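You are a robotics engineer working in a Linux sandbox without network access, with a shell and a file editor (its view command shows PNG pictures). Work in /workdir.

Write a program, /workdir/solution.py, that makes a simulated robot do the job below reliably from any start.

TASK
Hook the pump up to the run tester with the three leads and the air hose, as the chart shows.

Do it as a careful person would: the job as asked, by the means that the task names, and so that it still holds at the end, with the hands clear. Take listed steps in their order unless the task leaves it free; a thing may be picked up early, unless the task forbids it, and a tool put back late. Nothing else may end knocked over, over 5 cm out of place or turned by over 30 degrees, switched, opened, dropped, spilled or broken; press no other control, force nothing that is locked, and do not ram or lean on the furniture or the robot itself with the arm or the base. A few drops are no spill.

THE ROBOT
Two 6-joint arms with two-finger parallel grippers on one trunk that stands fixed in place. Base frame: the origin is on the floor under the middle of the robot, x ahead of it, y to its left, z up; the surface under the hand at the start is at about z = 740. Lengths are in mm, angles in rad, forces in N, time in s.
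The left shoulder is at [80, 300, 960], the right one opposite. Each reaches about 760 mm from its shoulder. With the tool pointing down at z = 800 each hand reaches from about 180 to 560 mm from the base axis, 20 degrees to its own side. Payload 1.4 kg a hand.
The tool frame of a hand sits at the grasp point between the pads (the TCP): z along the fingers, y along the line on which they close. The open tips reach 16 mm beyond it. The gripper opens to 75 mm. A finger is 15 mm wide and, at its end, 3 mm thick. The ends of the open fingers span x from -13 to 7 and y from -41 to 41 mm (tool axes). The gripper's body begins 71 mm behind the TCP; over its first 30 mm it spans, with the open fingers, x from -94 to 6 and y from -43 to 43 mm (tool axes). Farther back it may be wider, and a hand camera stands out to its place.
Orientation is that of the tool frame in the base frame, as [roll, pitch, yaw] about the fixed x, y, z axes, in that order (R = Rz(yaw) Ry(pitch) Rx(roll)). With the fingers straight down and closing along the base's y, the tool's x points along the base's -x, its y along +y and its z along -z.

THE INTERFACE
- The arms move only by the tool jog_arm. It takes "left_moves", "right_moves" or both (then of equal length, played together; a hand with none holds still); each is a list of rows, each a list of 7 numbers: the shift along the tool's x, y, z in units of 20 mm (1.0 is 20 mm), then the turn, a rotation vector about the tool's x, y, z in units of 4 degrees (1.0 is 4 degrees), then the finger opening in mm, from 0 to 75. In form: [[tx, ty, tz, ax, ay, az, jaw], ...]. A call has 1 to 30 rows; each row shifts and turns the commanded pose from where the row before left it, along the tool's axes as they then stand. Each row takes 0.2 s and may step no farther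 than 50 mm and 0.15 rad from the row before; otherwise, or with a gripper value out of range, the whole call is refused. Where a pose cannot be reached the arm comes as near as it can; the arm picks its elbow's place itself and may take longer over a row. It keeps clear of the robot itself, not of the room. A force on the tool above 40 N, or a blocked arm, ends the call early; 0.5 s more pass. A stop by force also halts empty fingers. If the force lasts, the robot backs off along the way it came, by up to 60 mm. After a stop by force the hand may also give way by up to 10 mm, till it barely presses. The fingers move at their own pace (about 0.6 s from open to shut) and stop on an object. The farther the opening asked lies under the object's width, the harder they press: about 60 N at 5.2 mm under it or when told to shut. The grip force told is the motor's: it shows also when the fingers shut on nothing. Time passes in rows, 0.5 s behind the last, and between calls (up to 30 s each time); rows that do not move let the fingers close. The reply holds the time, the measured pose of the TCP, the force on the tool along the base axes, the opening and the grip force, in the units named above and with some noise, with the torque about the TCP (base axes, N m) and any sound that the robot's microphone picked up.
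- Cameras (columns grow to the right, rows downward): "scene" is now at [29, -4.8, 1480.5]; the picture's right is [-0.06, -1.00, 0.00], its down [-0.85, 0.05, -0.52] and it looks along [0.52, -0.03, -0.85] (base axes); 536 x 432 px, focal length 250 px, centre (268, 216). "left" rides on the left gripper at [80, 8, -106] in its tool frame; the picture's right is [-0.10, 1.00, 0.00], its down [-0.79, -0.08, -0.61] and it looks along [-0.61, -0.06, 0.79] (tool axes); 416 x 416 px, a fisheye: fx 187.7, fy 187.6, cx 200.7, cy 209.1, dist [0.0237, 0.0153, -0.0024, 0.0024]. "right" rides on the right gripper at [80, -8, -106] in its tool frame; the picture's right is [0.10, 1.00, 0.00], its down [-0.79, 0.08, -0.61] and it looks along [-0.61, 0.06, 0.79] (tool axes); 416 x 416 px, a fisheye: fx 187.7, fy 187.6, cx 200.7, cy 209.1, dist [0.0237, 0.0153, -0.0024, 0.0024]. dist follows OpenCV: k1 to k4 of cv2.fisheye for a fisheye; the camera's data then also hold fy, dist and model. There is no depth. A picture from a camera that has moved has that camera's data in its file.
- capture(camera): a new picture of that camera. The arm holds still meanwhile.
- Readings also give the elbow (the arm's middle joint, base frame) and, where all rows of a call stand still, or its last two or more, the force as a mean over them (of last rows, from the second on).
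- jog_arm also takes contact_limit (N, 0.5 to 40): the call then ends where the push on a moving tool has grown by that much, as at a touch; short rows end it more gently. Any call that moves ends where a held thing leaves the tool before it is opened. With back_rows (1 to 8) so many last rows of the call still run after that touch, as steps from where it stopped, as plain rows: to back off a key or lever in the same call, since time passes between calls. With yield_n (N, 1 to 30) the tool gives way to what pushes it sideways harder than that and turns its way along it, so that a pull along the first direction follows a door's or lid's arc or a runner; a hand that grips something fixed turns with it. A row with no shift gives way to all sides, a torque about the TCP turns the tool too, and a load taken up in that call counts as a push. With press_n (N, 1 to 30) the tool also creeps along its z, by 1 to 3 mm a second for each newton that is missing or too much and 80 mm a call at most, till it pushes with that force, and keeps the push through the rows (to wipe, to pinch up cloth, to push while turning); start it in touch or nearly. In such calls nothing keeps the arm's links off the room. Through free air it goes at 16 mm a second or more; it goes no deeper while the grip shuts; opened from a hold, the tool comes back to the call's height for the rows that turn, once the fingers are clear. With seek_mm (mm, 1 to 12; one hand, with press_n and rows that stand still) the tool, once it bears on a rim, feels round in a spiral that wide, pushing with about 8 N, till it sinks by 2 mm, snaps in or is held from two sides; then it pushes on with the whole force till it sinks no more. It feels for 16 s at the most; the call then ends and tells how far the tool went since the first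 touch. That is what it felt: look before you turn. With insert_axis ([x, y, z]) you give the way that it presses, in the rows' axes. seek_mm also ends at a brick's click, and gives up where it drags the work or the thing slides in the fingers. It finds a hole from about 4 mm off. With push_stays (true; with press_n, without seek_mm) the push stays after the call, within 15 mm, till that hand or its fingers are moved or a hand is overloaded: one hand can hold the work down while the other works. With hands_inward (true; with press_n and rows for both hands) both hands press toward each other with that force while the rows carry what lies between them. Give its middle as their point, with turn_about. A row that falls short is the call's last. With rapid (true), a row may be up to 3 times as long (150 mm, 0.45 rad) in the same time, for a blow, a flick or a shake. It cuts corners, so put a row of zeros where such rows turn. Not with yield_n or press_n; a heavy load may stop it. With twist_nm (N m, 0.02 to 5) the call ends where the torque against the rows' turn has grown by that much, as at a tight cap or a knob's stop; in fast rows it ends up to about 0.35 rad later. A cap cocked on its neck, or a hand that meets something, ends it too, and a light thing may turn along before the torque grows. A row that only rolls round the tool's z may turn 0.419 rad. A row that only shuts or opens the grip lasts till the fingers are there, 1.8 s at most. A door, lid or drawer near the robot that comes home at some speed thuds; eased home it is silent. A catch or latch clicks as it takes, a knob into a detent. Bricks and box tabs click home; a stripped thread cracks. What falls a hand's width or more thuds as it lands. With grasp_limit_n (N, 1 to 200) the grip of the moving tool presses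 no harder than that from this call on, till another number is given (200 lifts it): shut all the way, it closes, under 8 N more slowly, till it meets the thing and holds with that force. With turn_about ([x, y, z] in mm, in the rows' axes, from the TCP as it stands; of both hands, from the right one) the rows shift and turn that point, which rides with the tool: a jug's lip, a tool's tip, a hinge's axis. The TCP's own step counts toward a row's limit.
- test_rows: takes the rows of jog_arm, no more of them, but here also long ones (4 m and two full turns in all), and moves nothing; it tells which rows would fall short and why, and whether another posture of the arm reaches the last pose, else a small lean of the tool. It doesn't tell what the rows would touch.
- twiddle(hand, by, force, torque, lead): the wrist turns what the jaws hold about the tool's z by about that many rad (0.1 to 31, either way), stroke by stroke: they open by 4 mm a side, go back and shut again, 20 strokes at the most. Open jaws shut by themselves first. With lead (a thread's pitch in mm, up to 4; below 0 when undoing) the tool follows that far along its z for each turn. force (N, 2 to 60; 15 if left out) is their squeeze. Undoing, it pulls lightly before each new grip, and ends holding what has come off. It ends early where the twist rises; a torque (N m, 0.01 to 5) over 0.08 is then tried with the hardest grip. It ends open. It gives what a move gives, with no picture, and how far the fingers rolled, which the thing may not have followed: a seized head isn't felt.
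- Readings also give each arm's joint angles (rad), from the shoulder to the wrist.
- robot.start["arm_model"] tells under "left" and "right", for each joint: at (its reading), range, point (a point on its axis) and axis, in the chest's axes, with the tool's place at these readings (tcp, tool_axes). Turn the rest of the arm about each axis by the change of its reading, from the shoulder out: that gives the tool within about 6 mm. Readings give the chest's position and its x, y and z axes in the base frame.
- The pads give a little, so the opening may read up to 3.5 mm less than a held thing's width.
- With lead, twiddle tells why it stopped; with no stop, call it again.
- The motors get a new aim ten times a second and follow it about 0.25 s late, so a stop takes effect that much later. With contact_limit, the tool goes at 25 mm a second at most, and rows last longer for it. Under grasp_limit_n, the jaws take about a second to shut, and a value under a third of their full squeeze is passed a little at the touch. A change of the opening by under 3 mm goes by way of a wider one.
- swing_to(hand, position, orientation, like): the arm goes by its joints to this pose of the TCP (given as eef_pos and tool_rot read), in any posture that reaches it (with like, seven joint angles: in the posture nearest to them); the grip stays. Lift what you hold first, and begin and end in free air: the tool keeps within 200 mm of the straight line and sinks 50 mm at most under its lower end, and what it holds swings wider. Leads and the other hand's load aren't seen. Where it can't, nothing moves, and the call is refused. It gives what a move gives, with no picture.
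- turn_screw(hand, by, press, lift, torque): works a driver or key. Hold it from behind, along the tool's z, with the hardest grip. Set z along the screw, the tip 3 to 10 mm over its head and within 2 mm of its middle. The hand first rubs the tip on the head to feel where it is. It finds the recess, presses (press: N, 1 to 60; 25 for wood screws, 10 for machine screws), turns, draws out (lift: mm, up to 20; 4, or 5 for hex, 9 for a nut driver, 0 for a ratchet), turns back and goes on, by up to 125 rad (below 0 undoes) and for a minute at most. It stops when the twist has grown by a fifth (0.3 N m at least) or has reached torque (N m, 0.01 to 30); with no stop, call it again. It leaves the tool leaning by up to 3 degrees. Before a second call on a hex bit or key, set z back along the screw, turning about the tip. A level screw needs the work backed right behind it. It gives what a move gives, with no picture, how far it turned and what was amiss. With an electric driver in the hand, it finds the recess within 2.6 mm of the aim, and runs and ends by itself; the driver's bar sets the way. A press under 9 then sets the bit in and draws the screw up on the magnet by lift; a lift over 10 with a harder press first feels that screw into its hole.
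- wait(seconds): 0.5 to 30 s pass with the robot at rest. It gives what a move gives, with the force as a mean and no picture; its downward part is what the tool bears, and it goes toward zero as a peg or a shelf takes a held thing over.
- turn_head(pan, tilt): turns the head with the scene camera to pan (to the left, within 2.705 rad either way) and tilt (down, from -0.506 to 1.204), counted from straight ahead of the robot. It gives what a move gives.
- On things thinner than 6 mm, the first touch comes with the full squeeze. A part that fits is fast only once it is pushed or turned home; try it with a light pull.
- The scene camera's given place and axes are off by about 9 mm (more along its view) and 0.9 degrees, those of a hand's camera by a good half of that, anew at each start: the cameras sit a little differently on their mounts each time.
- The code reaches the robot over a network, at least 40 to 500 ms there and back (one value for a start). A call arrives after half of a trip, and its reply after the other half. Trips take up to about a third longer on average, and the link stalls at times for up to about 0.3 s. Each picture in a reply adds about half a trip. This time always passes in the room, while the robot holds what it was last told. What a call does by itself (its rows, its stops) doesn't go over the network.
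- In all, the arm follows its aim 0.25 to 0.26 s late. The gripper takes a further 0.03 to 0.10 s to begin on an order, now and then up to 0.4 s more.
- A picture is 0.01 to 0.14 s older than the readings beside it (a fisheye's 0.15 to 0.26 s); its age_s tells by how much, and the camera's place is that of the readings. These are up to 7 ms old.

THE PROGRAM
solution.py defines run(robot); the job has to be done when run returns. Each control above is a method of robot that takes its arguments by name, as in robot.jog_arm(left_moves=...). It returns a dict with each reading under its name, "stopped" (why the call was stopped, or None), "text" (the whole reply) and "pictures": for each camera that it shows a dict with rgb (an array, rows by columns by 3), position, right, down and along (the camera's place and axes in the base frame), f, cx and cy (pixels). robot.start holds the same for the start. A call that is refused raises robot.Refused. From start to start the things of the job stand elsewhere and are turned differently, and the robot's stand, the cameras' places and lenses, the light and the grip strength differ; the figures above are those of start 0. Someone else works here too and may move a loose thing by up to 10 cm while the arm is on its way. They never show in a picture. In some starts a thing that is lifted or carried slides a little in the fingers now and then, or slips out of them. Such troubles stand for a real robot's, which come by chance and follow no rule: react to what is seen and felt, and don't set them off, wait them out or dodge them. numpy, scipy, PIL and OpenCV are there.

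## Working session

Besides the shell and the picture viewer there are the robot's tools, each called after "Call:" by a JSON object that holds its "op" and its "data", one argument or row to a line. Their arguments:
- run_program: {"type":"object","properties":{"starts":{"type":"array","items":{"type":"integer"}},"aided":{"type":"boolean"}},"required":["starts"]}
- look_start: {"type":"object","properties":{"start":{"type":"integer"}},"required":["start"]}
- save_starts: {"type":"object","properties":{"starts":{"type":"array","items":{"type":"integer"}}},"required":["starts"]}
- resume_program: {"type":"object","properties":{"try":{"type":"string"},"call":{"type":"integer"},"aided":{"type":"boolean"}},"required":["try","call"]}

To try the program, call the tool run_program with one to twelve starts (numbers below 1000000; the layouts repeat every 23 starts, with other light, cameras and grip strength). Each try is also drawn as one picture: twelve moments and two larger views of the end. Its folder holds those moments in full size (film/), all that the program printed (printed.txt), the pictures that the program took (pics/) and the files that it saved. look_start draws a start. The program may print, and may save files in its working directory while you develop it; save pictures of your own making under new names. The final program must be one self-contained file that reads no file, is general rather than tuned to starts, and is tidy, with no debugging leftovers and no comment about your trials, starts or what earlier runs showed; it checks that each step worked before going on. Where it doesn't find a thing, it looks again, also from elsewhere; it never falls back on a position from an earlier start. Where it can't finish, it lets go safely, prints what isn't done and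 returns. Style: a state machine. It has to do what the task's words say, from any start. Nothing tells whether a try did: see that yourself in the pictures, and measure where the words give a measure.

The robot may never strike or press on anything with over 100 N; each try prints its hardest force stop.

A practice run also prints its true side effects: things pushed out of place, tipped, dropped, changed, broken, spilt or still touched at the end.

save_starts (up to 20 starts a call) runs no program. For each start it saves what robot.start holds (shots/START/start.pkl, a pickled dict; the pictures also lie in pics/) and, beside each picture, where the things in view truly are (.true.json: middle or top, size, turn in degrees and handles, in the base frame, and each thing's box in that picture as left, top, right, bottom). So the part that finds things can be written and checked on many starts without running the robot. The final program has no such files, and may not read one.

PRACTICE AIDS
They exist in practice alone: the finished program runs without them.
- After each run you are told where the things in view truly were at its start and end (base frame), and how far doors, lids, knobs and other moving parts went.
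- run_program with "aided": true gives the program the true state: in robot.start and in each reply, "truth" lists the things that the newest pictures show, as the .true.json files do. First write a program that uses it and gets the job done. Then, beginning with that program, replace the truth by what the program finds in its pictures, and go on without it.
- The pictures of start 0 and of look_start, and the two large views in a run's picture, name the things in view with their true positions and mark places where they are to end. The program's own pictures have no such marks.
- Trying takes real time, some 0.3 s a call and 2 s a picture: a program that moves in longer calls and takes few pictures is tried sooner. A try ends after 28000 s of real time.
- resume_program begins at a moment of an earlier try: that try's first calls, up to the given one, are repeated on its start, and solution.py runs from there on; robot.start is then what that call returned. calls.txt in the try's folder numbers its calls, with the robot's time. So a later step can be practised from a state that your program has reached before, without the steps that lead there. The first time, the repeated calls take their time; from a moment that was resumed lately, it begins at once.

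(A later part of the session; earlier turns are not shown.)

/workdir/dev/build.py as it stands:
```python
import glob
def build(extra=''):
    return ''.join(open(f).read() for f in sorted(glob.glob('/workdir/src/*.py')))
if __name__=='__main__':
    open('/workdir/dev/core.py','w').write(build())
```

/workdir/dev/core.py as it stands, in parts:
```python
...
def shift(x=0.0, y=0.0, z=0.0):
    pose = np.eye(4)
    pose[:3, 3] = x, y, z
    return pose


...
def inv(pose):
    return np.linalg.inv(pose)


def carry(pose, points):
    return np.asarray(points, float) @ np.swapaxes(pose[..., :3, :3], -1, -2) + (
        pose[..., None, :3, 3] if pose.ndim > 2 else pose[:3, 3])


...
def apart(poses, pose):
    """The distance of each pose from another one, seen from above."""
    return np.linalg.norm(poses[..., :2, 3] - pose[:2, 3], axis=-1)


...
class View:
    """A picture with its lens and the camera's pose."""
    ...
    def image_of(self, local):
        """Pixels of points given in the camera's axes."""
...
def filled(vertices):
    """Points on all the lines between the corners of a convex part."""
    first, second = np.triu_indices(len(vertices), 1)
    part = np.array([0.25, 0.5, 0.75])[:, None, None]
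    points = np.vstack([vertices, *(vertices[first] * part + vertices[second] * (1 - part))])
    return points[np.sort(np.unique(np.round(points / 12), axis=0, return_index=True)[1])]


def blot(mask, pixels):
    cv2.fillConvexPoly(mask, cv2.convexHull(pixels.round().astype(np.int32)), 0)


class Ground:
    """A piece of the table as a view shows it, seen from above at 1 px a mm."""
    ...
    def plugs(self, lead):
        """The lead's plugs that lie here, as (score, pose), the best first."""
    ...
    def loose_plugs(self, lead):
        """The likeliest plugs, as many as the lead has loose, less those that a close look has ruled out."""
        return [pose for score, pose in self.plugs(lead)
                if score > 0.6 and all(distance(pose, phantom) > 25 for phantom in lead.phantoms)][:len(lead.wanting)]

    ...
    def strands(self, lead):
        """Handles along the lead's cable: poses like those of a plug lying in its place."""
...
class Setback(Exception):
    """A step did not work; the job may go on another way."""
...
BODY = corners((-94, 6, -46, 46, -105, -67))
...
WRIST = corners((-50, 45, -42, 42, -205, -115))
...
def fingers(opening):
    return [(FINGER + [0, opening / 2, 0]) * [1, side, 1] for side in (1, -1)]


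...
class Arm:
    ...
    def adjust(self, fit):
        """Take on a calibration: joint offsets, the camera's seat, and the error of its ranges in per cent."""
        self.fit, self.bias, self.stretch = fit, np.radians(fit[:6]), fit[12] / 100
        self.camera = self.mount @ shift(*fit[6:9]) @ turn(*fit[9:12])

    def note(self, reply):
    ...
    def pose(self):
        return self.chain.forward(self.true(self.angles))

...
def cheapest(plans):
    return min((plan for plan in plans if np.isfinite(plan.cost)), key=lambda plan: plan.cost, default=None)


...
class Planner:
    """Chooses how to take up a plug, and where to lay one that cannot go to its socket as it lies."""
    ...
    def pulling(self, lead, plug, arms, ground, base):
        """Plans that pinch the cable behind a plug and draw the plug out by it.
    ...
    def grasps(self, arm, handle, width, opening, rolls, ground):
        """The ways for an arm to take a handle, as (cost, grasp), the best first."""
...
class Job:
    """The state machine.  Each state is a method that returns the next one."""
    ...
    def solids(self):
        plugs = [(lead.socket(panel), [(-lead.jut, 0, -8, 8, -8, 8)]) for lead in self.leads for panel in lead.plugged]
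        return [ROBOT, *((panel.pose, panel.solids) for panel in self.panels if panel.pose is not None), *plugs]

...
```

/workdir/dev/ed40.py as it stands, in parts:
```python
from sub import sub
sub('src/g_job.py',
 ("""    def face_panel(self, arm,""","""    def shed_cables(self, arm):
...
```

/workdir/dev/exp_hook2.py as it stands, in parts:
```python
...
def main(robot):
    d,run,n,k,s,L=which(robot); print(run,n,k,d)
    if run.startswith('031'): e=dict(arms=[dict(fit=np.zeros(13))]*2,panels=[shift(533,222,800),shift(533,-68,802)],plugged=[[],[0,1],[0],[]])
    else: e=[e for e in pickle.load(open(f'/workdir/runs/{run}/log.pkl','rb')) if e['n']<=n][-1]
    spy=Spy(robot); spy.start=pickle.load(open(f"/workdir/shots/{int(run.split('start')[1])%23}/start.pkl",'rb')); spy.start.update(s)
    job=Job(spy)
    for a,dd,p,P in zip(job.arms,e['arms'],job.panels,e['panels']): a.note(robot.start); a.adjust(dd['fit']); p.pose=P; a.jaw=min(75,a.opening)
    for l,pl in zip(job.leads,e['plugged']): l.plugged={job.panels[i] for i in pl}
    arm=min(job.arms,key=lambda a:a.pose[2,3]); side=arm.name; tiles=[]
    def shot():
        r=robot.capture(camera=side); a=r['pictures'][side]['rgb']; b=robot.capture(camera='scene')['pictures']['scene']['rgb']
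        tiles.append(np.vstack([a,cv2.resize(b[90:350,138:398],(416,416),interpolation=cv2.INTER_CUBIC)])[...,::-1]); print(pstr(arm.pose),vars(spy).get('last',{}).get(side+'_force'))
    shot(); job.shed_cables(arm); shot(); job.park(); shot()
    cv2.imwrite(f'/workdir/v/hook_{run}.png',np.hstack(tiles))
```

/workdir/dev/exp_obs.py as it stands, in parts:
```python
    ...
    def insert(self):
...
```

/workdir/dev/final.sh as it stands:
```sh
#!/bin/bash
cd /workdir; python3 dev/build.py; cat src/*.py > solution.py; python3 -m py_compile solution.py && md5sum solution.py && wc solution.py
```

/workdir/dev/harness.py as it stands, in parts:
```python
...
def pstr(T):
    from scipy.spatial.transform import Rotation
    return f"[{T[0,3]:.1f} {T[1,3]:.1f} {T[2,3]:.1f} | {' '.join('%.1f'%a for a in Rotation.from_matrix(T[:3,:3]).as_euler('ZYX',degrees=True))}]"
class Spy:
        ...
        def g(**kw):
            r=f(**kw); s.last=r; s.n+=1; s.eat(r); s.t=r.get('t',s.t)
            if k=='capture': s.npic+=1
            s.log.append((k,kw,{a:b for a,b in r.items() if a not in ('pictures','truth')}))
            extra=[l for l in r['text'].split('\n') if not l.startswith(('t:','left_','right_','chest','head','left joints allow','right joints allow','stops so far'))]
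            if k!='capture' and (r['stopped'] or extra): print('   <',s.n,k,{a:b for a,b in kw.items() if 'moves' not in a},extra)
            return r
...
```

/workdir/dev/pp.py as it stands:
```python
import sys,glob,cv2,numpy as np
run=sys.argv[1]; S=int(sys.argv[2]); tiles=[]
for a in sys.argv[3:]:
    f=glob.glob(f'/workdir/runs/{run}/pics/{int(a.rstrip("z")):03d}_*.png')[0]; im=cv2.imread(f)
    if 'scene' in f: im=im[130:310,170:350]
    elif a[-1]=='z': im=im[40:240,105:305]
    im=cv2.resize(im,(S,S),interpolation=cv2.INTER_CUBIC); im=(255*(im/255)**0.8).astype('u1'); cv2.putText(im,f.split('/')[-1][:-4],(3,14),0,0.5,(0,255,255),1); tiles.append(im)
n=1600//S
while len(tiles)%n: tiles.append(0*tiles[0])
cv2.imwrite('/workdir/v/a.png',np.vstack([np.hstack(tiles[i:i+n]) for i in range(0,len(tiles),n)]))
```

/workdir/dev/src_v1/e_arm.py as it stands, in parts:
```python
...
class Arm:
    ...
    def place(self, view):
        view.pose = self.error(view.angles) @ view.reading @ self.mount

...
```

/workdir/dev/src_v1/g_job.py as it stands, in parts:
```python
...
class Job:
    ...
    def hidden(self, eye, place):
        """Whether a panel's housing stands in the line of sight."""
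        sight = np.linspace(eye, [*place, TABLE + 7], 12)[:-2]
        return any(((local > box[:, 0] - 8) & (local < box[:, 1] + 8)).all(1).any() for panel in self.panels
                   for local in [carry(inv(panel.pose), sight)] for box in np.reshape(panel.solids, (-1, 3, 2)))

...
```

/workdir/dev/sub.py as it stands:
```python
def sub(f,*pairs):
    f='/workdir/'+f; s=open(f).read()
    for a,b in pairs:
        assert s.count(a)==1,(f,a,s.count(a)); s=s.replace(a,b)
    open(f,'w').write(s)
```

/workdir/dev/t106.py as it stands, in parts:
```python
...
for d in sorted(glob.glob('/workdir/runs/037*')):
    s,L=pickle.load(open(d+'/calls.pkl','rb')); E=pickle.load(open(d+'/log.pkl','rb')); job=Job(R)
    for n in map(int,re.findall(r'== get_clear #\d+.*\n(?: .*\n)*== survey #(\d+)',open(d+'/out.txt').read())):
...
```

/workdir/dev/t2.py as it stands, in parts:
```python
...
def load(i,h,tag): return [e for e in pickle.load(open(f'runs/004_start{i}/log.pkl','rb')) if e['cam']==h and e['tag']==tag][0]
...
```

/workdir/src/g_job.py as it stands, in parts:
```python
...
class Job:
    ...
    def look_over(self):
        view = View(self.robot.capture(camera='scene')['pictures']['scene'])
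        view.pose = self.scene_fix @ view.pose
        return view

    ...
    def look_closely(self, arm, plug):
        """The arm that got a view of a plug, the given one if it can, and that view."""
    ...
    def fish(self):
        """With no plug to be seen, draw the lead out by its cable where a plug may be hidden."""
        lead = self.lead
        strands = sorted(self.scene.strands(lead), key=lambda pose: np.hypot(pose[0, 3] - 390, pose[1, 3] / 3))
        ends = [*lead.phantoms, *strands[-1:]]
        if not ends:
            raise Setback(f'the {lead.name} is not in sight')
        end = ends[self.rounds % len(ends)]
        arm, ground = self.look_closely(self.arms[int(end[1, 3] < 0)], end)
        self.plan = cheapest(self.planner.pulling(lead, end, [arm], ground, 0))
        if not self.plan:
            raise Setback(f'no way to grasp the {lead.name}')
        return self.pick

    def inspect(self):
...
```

Call:
{"op": "resume_program", "data": {
  "try": "044_start185",
  "call": 315
}}

```text
start 185: the program ran to its end; ended at 843 s after 2 calls; force stops 1, the hardest at 72 N; side effects: hk blue lead a is still touched; picture: runs/045_start185/film.png
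truly, at the start (base frame, mm): red test lead middle [458.0, 363.0, 743.0]; red plug middle [410.0, 228.0, 746.0], turned -11.0 degrees; red plug middle [453.0, 220.0, 746.0], turned -11.0 degrees; blue test lead middle [412.0, -260.0, 743.0]; blue plug middle [344.0, -134.0, 746.0], turned 19.0 degrees; blue plug middle [386.0, -120.0, 746.0], turned 19.0 degrees; purple test lead middle [467.0, 535.0, 743.0]; purple plug middle [459.0, 392.0, 746.0], turned 1.0 degrees; purple plug middle [503.0, 396.0, 746.0], turned 6.0 degrees; yellow air hose middle [382.0, -113.0, 745.0]; hose plug middle [331.0, 21.0, 747.0], turned 12.0 degrees; hose plug middle [374.0, 30.0, 747.0], turned 12.0 degrees; finished twin pump middle [587.0, 272.0, 859.0], turned -90.0 degrees
truly, at the end (base frame, mm): red test lead middle [433.0, 159.0, 786.0]; red plug middle [519.0, -4.0, 802.0], turned -90.0 degrees; blue test lead middle [369.0, -86.0, 789.0]; blue plug middle [423.0, -54.0, 845.0], turned -122.0 degrees; blue plug middle [519.0, -40.0, 802.0], turned -90.0 degrees; purple test lead middle [394.0, 159.0, 774.0]; purple plug middle [519.0, 32.0, 802.0], turned -90.0 degrees; yellow air hose middle [410.0, 73.0, 773.0]; hose plug middle [519.0, -88.0, 801.0], turned -87.0 degrees; finished twin pump middle [588.0, 272.0, 859.0], turned -90.0 degrees; head gasket middle [455.0, -770.0, 758.0], turned -90.0 degrees
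t: 842.3
left_eef_pos: [426.3, -45.4, 847.1]
left_tool_rot: [2.96, 0.761, 2.393]
left_force: [-0.6, 0.6, 0.0]
left_wrist_torque: [0.08, 0.02, 0.03]
left_opening: 10.8
left_grasp_force: 52.7
left_joint angles: [0.829, 0.559, 0.0, 1.812, 0.023, 1.806, 0.059]
left_elbow: [166.3, 182.2, 1184.2]
right_eef_pos: [208.8, -541.8, 1000.8]
right_tool_rot: [-3.107, 0.347, 2.215]
right_force: [1.1, -0.3, 0.4]
right_wrist_torque: [0.01, 0.0, 0.01]
right_opening: 26.7
right_grasp_force: 0.0
right_joint angles: [-1.004, -0.108, 0.0, 1.843, 1.058, 1.58, -0.072]
right_elbow: [56.5, -291.1, 1220.1]
left joints allow a turn about the tool's z of: [2.094, -1.92]
chest position: [0.1, 0.1, 960.1]
chest axes: [[1.0, 0.0, 0.0], [0.0, 1.0, 0.0], [0.0, 0.0, 1.0]]
head pan, tilt: [0.155, 0.991]
stops so far: 1, the hardest at 72 N
stopped in row 6 (left hand): the force on the tool passed its limit at 72 N (the readings are from after the stop); the commanded pose is now the measured one
```

```bash
cd /workdir; cp dev/solution_v10.py solution.py; cd dev; cat > t107.py <<'E'
from harness import *
from core import *
import glob,json
R=type('R',(),dict(start=pickle.load(open('/workdir/shots/20/start.pkl','rb'))))
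job=Job(R); job.panels[0].pose=shift(483,222,800); job.panels[1].pose=shift(483,-68,802)
for l in job.leads: l.plugged=set(job.panels)
lead=job.lead=job.leads[1]; lead.plugged={job.panels[0]}
def view(n):
    f=glob.glob(f'/workdir/runs/044_start204/pics/{n}_*.png')[0]; d=json.load(open(f[:-4]+'.json')); d['rgb']=cv2.imread(f)[...,::-1]; v=View(d)
    if 'scene' not in f:
        arm=job.arms['right' in f]
        for part in (*fingers(75), BODY, WRIST): blot(v.free, v.image_of(carry(inv(arm.camera), filled(part))))
        v.free[np.hypot(*(np.indices(v.free.shape).T - v.centre[::-1]).T) > 208] = 0
    return v
job.planner=Planner(job.arms,job.leads,job.solids()[:3]); job.planner.solids=job.solids()
job.scene=job.planner.scene=Ground(view(1059),*job.TABLE_AREA,job.leads,job.solids()[1:])
if __name__=='__main__':
  print([pstr(p) for p in job.scene.loose_plugs(lead)]); print([(p@shift(-12))[:2,3].round().tolist() for p in job.scene.strands(lead)])
  for n in (1055,1076,1098,1070,1062):
    v=view(n); g=Ground(v,v.pose[:2,3]-300,v.pose[:2,3]+300,job.leads,job.solids()[1:]); print(n,v.pose[:3,3],[(round(s,2),pstr(p)) for s,p in g.plugs(lead)])
    print([((p@shift(-12))[:2,3].round().tolist(),[len(job.planner.grasps(a,p,4,20,(0,),g)) for a in job.arms]) for p in g.strands(lead)])
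    print([(round(p.cost) if p.cost<1e9 else None) for p in job.planner.pulling(lead,shift(450,-220,746),job.arms[1:],g,0)])
E
python3 t107.py
```

```text
['[495.2 -224.1 746.5 | 8.0 0.0 0.0]']
[[474.0, -227.0], [416.0, 30.0], [446.0, 107.0], [442.0, -35.0], [473.0, -160.0], [418.0, 52.0], [414.0, 8.0]]
1055 [ 463.3 -224.9  928.3] [(np.float64(0.68), '[446.3 -221.9 746.5 | -73.0 0.0 0.0]')]
[([443.0, -211.0], [0, 0])]
[]
1076 [ 450.4 -172.3  958.1] []
[([429.0, -128.0], [0, 0]), ([430.0, -158.0], [0, 0]), ([430.0, -106.0], [0, 0]), ([393.0, -15.0], [2, 4]), ([378.0, 2.0], [2, 4])]
[None, None]
1098 [ 466.7 -229.4  928.4] [(np.float64(0.72), '[445.5 -219.7 746.5 | -70.0 0.0 0.0]')]
[([441.0, -208.0], [0, 0])]
[]
1070 [383.4 -43.4 986.3] []
[([398.0, -24.0], [2, 4]), ([425.0, -45.0], [1, 2]), ([385.0, 5.0], [2, 3]), ([445.0, -58.0], [0, 0]), ([385.0, 85.0], [3, 2]), ([406.0, 124.0], [0, 0]), ([380.0, 63.0], [2, 2]), ([382.0, 37.0], [2, 2]), ([418.0, 147.0], [0, 0])]
[182, 360, None, None, 530, 558]
1062 [379.4  30.3 981.7] []
[([415.0, 116.0], [0, 0]), ([394.0, -10.0], [2, 3]), ([392.0, 75.0], [3, 2]), ([403.0, 95.0], [3, 1]), ([389.0, 12.0], [2, 2]), ([387.0, 48.0], [2, 3]), ([458.0, -69.0], [0, 0]), ([442.0, -53.0], [1, 1]), ([408.0, -28.0], [2, 3]), ([427.0, 135.0], [0, 0])]
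[242, None, None, None, 503, 540, 518]
```

```bash
cd /workdir; ls runs/045_start185/pics runs/045_start185/film; python3 -c "
import cv2,glob,numpy as np
F=sorted(glob.glob('runs/045_start185/pics/*png')); l=[f for f in F if 'left' in f][-1]; s=[f for f in F if 'scene' in f][-1]
cv2.imwrite('v/a.png',np.hstack([cv2.resize(i,(520,520),interpolation=cv2.INTER_CUBIC) for i in (cv2.imread('runs/044_start185/pics/346_left.png')[:260,70:330],cv2.imread(l),cv2.imread(s)[90:330,150:390])]))"; cat runs/044_start185/pics/346_left.json; grep -h "passed its limit" runs/0[23]*/printed.txt runs/03*/out.txt | grep -oE "^[a-z_]*:|< [0-9]+ jog_arm \{[^}]*\}|at [0-9]+ N" | paste - - | awk '{if ($(NF-1)>46) print}'; grep -n "limit at 60" -B3 -A3 runs/030*/printed.txt | cut -c1-200
```

```text
runs/045_start185/film:
00_0s.png
01_28s.png
02_60s.png
03_106s.png
04_150s.png
05_189s.png
06_252s.png
07_319s.png
08_418s.png
09_594s.png
10_741s.png
11_843s.png

runs/045_start185/pics:
363_left.json
363_left.png
364_scene.json
364_scene.png
{"position": [337.1, -56.5, 922.7], "right": [0.5952, 0.7959, 0.1113], "down": [0.2879, -0.3404, 0.8951], "along": [0.7502, -0.5007, -0.4318], "f": 187.7, "cx": 200.7, "cy": 209.1, "fy": 187.6, "dist": [0.0237, 0.0153, -0.0024, 0.0024], "model": "fisheye", "age_s": 0.194}lay_down:	at 60 N
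< 619 jog_arm {}	at 47 N
survey:	at 47 N
< 585 jog_arm {}	at 48 N
survey:	at 48 N
runs/030_start57/printed.txt:1:lay_down: stopped in row 1 (left hand): the force on the tool passed its limit at 60 N (the readings are from after the stop); the commanded pose is now the measured one
runs/030_start57/printed.txt-2-lay_down: the cable is caught
runs/030_start57/printed.txt-3-survey: stopped in row 11 (left hand): the force on the tool passed its limit at 41 N (the readings are from after the stop); the commanded pose is now the measured one
runs/030_start57/printed.txt-4-lay_down: the cable is caught
```

View /workdir/v/a.png

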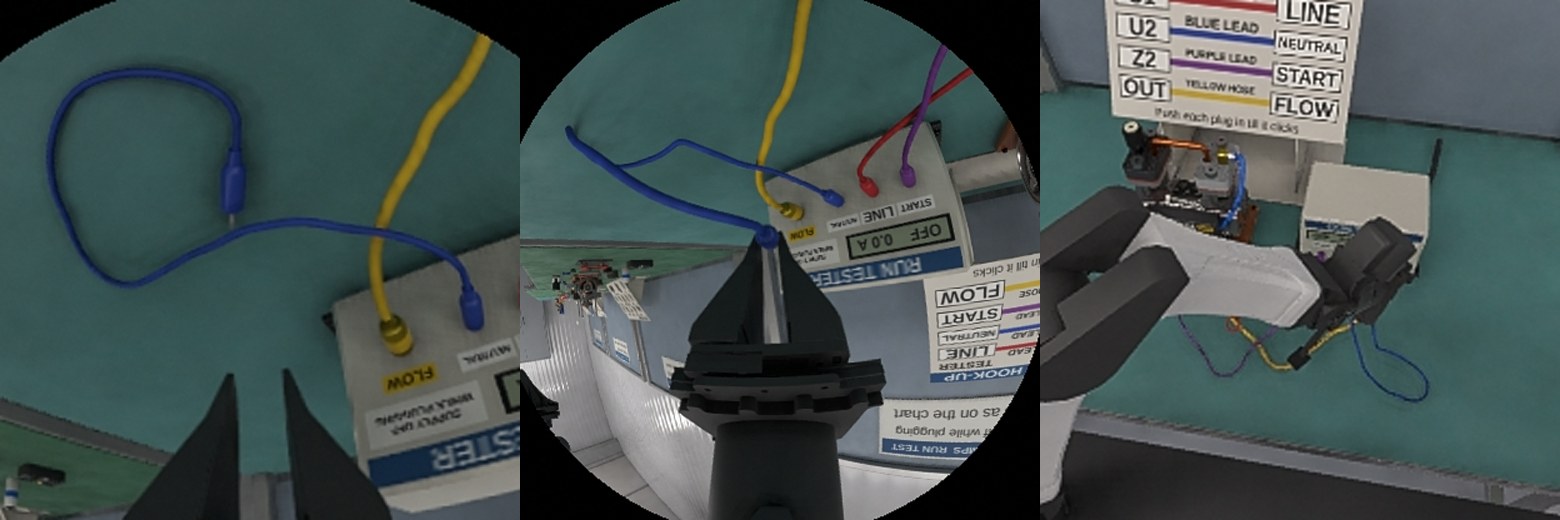

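```bash
cd /workdir/dev && python3 - <<'E'
from sub import sub
sub('src/g_job.py',
("""        \"\"\"With no plug to be seen, draw the lead out by its cable where a plug may be hidden.\"\"\"
""","""        \"\"\"With no plug to be had, draw the lead out by its cable, as near as can be to where one may hide or hang.\"\"\"
"""),
("""        arm, ground = self.look_closely(self.arms[int(end[1, 3] < 0)], end)
        self.plan = cheapest(self.planner.pulling(lead, end, [arm], ground, 0))
        if not self.plan:
            raise Setback(f'no way to grasp the {lead.name}')
        return self.pick
""","""        for place in (end, *sorted(strands, key=lambda strand: apart(strand, end))[2::2]):
            arm, ground = self.look_closely(self.arms[int(place[1, 3] < 0)], place)
            self.plan = cheapest(self.planner.pulling(lead, end, [arm], ground, 0))
            if self.plan:
                return self.pick
        raise Setback(f'no way to grasp the {lead.name}')
"""))
E
awk 'length>120{print FILENAME": "FNR": "length}' ../src/*.py; ./mk.sh 135
cat > exp_fish.py <<'E'
import trace_job,glob
from trace_job import *
def main(robot):
    d=sorted(glob.glob('/workdir/runs/046_start204'))[0]; e=[e for e in pickle.load(open(d+'/log.pkl','rb'))][-1]; s,_=pickle.load(open(d+'/calls.pkl','rb'))
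    import json
    now=robot.start; s['pictures']={a:{**json.load(open(f'{d}/pics/000_{a}.json')),'rgb':np.zeros((416,416,3))} for a in ('left','right')}
    class R:
        start=s
        def __getattr__(_,k): return getattr(robot,k)
    def patch(job,spy):
        for a,dd,p,P in zip(job.arms,e['arms'],job.panels,e['panels']): a.note(now); a.adjust(dd['fit']); p.pose=P; a.jaw=min(75,a.opening); a.sounds=[]; a.balance=dd['balance']
        for l,pl in zip(job.leads,([0],[0],[0,1],[0,1])): l.plugged={job.panels[i] for i in pl}
        core.refit=lambda *a:None
        job.planner=Planner(job.arms,job.leads,job.solids()[:3]); job.leads[0].setbacks=8; job.MOST_ROUNDS=16
        job.draw_back=lambda: job.survey
    trace_job.main(R(),now['t']+1000,patch)
E
```

```text
(no output)
```

Call:
{"op": "run_program", "data": {
  "starts": [204],
  "aided": true
}}

```text
start 204: the program ran to its end; ended at 160 s after 80 calls; force stops 0; side effects: none; picture: runs/046_start204/film.png
truly, at the start (base frame, mm): red test lead middle [316.0, 288.0, 743.0]; red plug middle [316.0, 145.0, 746.0], turned 9.0 degrees; red plug middle [359.0, 152.0, 746.0], turned 9.0 degrees; blue test lead middle [470.0, -291.0, 743.0]; blue plug middle [407.0, -162.0, 746.0], turned 18.0 degrees; blue plug middle [449.0, -149.0, 746.0], turned 17.0 degrees; purple test lead middle [445.0, 484.0, 743.0]; purple plug middle [483.0, 346.0, 746.0], turned 24.0 degrees; purple plug middle [523.0, 363.0, 746.0], turned 24.0 degrees; yellow air hose middle [424.0, -211.0, 745.0]; hose plug middle [351.0, -88.0, 747.0], turned 22.0 degrees; hose plug middle [391.0, -71.0, 747.0], turned 22.0 degrees; finished twin pump middle [537.0, 172.0, 859.0], turned -90.0 degrees
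truly, at the end (base frame, mm): red test lead middle [316.0, 288.0, 743.0]; red plug middle [316.0, 145.0, 746.0], turned 9.0 degrees; red plug middle [359.0, 152.0, 746.0], turned 9.0 degrees; blue test lead middle [470.0, -291.0, 743.0]; blue plug middle [407.0, -162.0, 746.0], turned 18.0 degrees; blue plug middle [449.0, -149.0, 746.0], turned 17.0 degrees; purple test lead middle [370.0, 286.0, 757.0]; purple plug middle [469.0, 166.0, 802.0], turned 88.0 degrees; purple plug middle [526.0, 366.0, 746.0], turned 85.0 degrees; yellow air hose middle [424.0, -211.0, 745.0]; hose plug middle [351.0, -88.0, 747.0], turned 22.0 degrees; hose plug middle [391.0, -71.0, 747.0], turned 22.0 degrees; finished twin pump middle [537.0, 172.0, 859.0], turned -90.0 degrees; hook-up chart middle [764.0, 86.0, 948.0], turned -96.0 degrees
real 88 t 160 calls 80 pics 28 plugged [0, 0, 1, 0] setbacks [0, 0, 0, 0] rounds 1
```

```bash
cd /workdir; cmp runs/046_start204/pics/000_left.json runs/044_start204/pics/000_left.json; head -8 runs/046_start204/out.txt | cut -c1-250; cat > solution.py <<'E'
import sys; sys.path.insert(0,'/workdir/dev')
import exp_fish
def run(robot): exp_fish.main(robot)
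E
mkdir -p /tmp/dry && cd /tmp/dry && python3 - <<'E'
import sys; sys.path.insert(0,'/workdir/dev')
import exp_fish,pickle
class Stop(Exception): pass
class R:
    start=pickle.load(open('/workdir/v/s185.pkl','rb')); Refused=KeyError
    def jog_arm(s,**k): raise Stop('jog')
    def capture(s,**k): raise Stop('cap')
exp_fish.main(R())
E
tail -3 /tmp/dry/out.txt
```

```text
== draw_back #0 t=0 real=0 red lead
== find_panels #2 t=3 real=1 red lead
== calibrate #5 t=10 real=5 red lead
  left 9 [ -1.3  -0.3   0.2  -1.4  -1.2  -0.9  -4.5  -0.2 -20.6  -0.7   0.2   0.1   1.8] [486.3 227.4 801.0 | 0.2 0.0 0.0] [0.2 0.2 0.1 0.2 0.1 0.2] misfit 4.3
  right 9 [ 0.5  0.1 -0.6 -3.5 -0.4  1.1 -2.9 -0.9 -9.3 -0.3 -0.   0.   0.4] [492.8 -62.5 801.6 | 0.3 0.0 0.0] [0.2 0.5 0.2 0.3 0.1 0.4] misfit 2.4
== survey #57 t=101 real=50 red lead
  aim purple lead [491.6 341.5 746.5 | -66.0 0.0 0.0] left
== inspect #58 t=101 real=52 purple lead
real 1 t 0 calls 0 pics 0 plugged [1, 1, 2, 2] setbacks [8, 0, 0, 0] rounds 1
  File "<stdin>", line 6, in jog_arm
Stop: jog
real 1 t 0 calls 0 pics 0 plugged [1, 1, 2, 2] setbacks [8, 0, 0, 0] rounds 1
```

Call:
{"op": "resume_program", "data": {
  "try": "044_start204",
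  "call": 1004,
  "aided": true
}}

```text
start 204: the program ran to its end; ended at 3294 s after 227 calls; force stops 3, the hardest at 44 N; side effects: none; picture: runs/047_start204/film.png
truly, at the start (base frame, mm): red test lead middle [316.0, 288.0, 743.0]; red plug middle [316.0, 145.0, 746.0], turned 9.0 degrees; red plug middle [359.0, 152.0, 746.0], turned 9.0 degrees; blue test lead middle [470.0, -291.0, 743.0]; blue plug middle [407.0, -162.0, 746.0], turned 18.0 degrees; blue plug middle [449.0, -149.0, 746.0], turned 17.0 degrees; purple test lead middle [445.0, 484.0, 743.0]; purple plug middle [483.0, 346.0, 746.0], turned 24.0 degrees; purple plug middle [523.0, 363.0, 746.0], turned 24.0 degrees; yellow air hose middle [424.0, -211.0, 745.0]; hose plug middle [351.0, -88.0, 747.0], turned 22.0 degrees; hose plug middle [391.0, -71.0, 747.0], turned 22.0 degrees; finished twin pump middle [537.0, 172.0, 859.0], turned -90.0 degrees
truly, at the end (base frame, mm): red test lead middle [423.0, 22.0, 806.0]; red plug middle [469.0, 221.0, 802.0], turned 96.0 degrees; red plug middle [469.0, -104.0, 802.0], turned 89.0 degrees; blue test lead middle [409.0, 30.0, 785.0]; blue plug middle [469.0, 193.0, 802.0], turned -90.0 degrees; blue plug middle [469.0, -140.0, 802.0], turned -89.0 degrees; purple test lead middle [367.0, 52.0, 766.0]; purple plug middle [469.0, 165.0, 802.0], turned 92.0 degrees; purple plug middle [469.0, -68.0, 802.0], turned 91.0 degrees; yellow air hose middle [368.0, -26.0, 789.0]; hose plug middle [469.0, 132.0, 801.0], turned 95.0 degrees; hose plug middle [468.0, -187.0, 802.0], turned 88.0 degrees
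real 344 t 3294 calls 227 pics 43 plugged [2, 2, 2, 2] setbacks [8, 2, 0, 0] rounds 11
```

```bash
cd /workdir; cp dev/solution_v10.py solution.py; cd dev; python3 brief.py 047_start204 | cut -c1-240; python3 pp.py 047_start204 266 $(ls ../runs/047_start204/pics | grep scene.png | cut -d_ -f1 | sort -n)
```

```text
##### 047_start204
#0 blue !! inspect: no plug of the blue lead lies here blue (495,-224,8) L
#6 SEARCH blue !! inspect: no way to grasp the blue lead blue (469,-209,-88) R
#26 SEARCH FISH pull R90 (442,-13,154) l-49>(366,105,154) o0
#63 SEARCH FISH pull L239 (454,110,19)>(394,350,19) o0
#96 blue pull L375 (440,-101,89) l-25>(338,0,89) o0
#116 blue plug L3 (346,-115,-69)>NEUTRAL o11 OK18
#142 red pull L206 (351,205,160) l-25>(366,315,160) o0
#159 red plug L85 (332,144,-54)>LINE o11 OK12
#186 VERIFY RESEAT OK12
#202 VERIFY RESEAT OK12
#220 VERIFY !! All eight plugs are home. !! real 344 t 3294 calls 227 pics 43 plugged [2, 2, 2, 2] setbacks [8, 2, 0, 0] rounds 11
```

View /workdir/v/a.png

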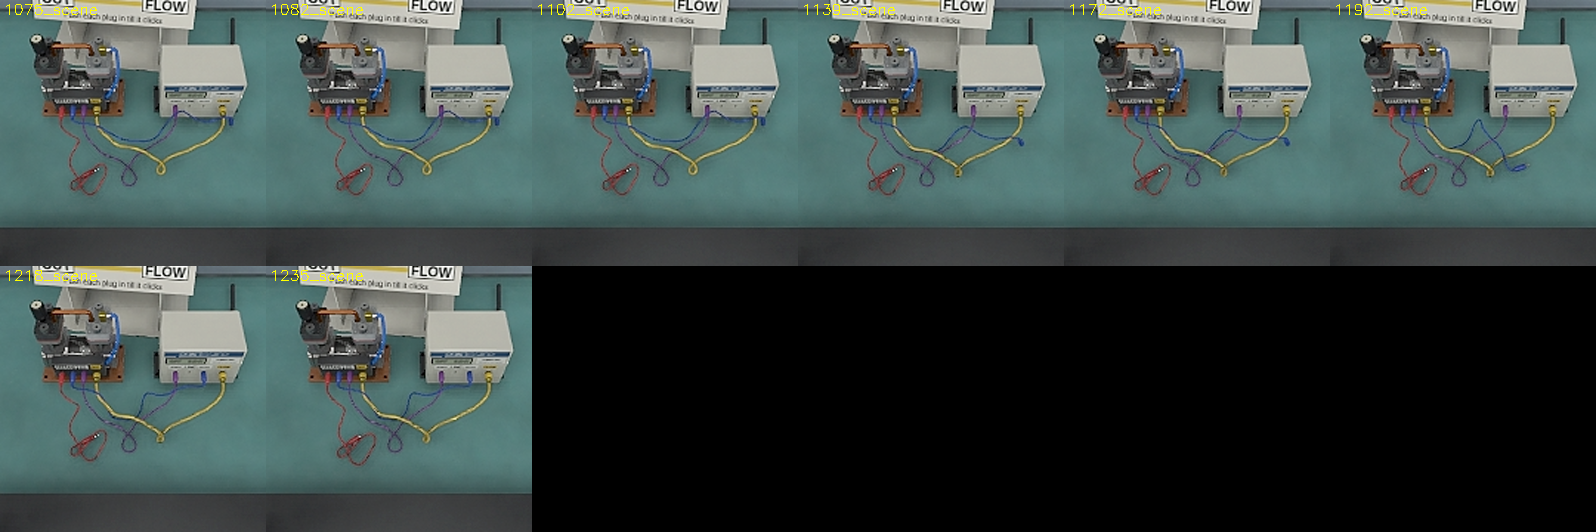

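```bash
cd /workdir; dev/final.sh; cp solution.py dev/solution_v11.py; cp -r src dev/src_v11; diff dev/solution_v10.py solution.py; grep -nE "open\(|pickle|truth|/workdir|import " solution.py | cut -c1-100
```

```text
7ea8ad518653b2011ee70e456234b016  solution.py
 1610  9505 85898 solution.py
1285c1285
<         """With no plug to be seen, draw the lead out by its cable where a plug may be hidden."""
---
>         """With no plug to be had, draw the lead out by its cable, as near as can be to where one may hide or hang."""
1292,1296c1292,1297
<         arm, ground = self.look_closely(self.arms[int(end[1, 3] < 0)], end)
<         self.plan = cheapest(self.planner.pulling(lead, end, [arm], ground, 0))
<         if not self.plan:
<             raise Setback(f'no way to grasp the {lead.name}')
<         return self.pick
---
>         for place in (end, *sorted(strands, key=lambda strand: apart(strand, end))[2::2]):
>             arm, ground = self.look_closely(self.arms[int(place[1, 3] < 0)], place)
>             self.plan = cheapest(self.planner.pulling(lead, end, [arm], ground, 0))
>             if self.plan:
>                 return self.pick
>         raise Setback(f'no way to grasp the {lead.name}')
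6:import base64
7:import re
8:from dataclasses import dataclass, field
9:from itertools import product
11:import cv2
12:import numpy as np
13:from scipy.optimize import least_squares
14:from scipy.spatial.transform import Rotation
```

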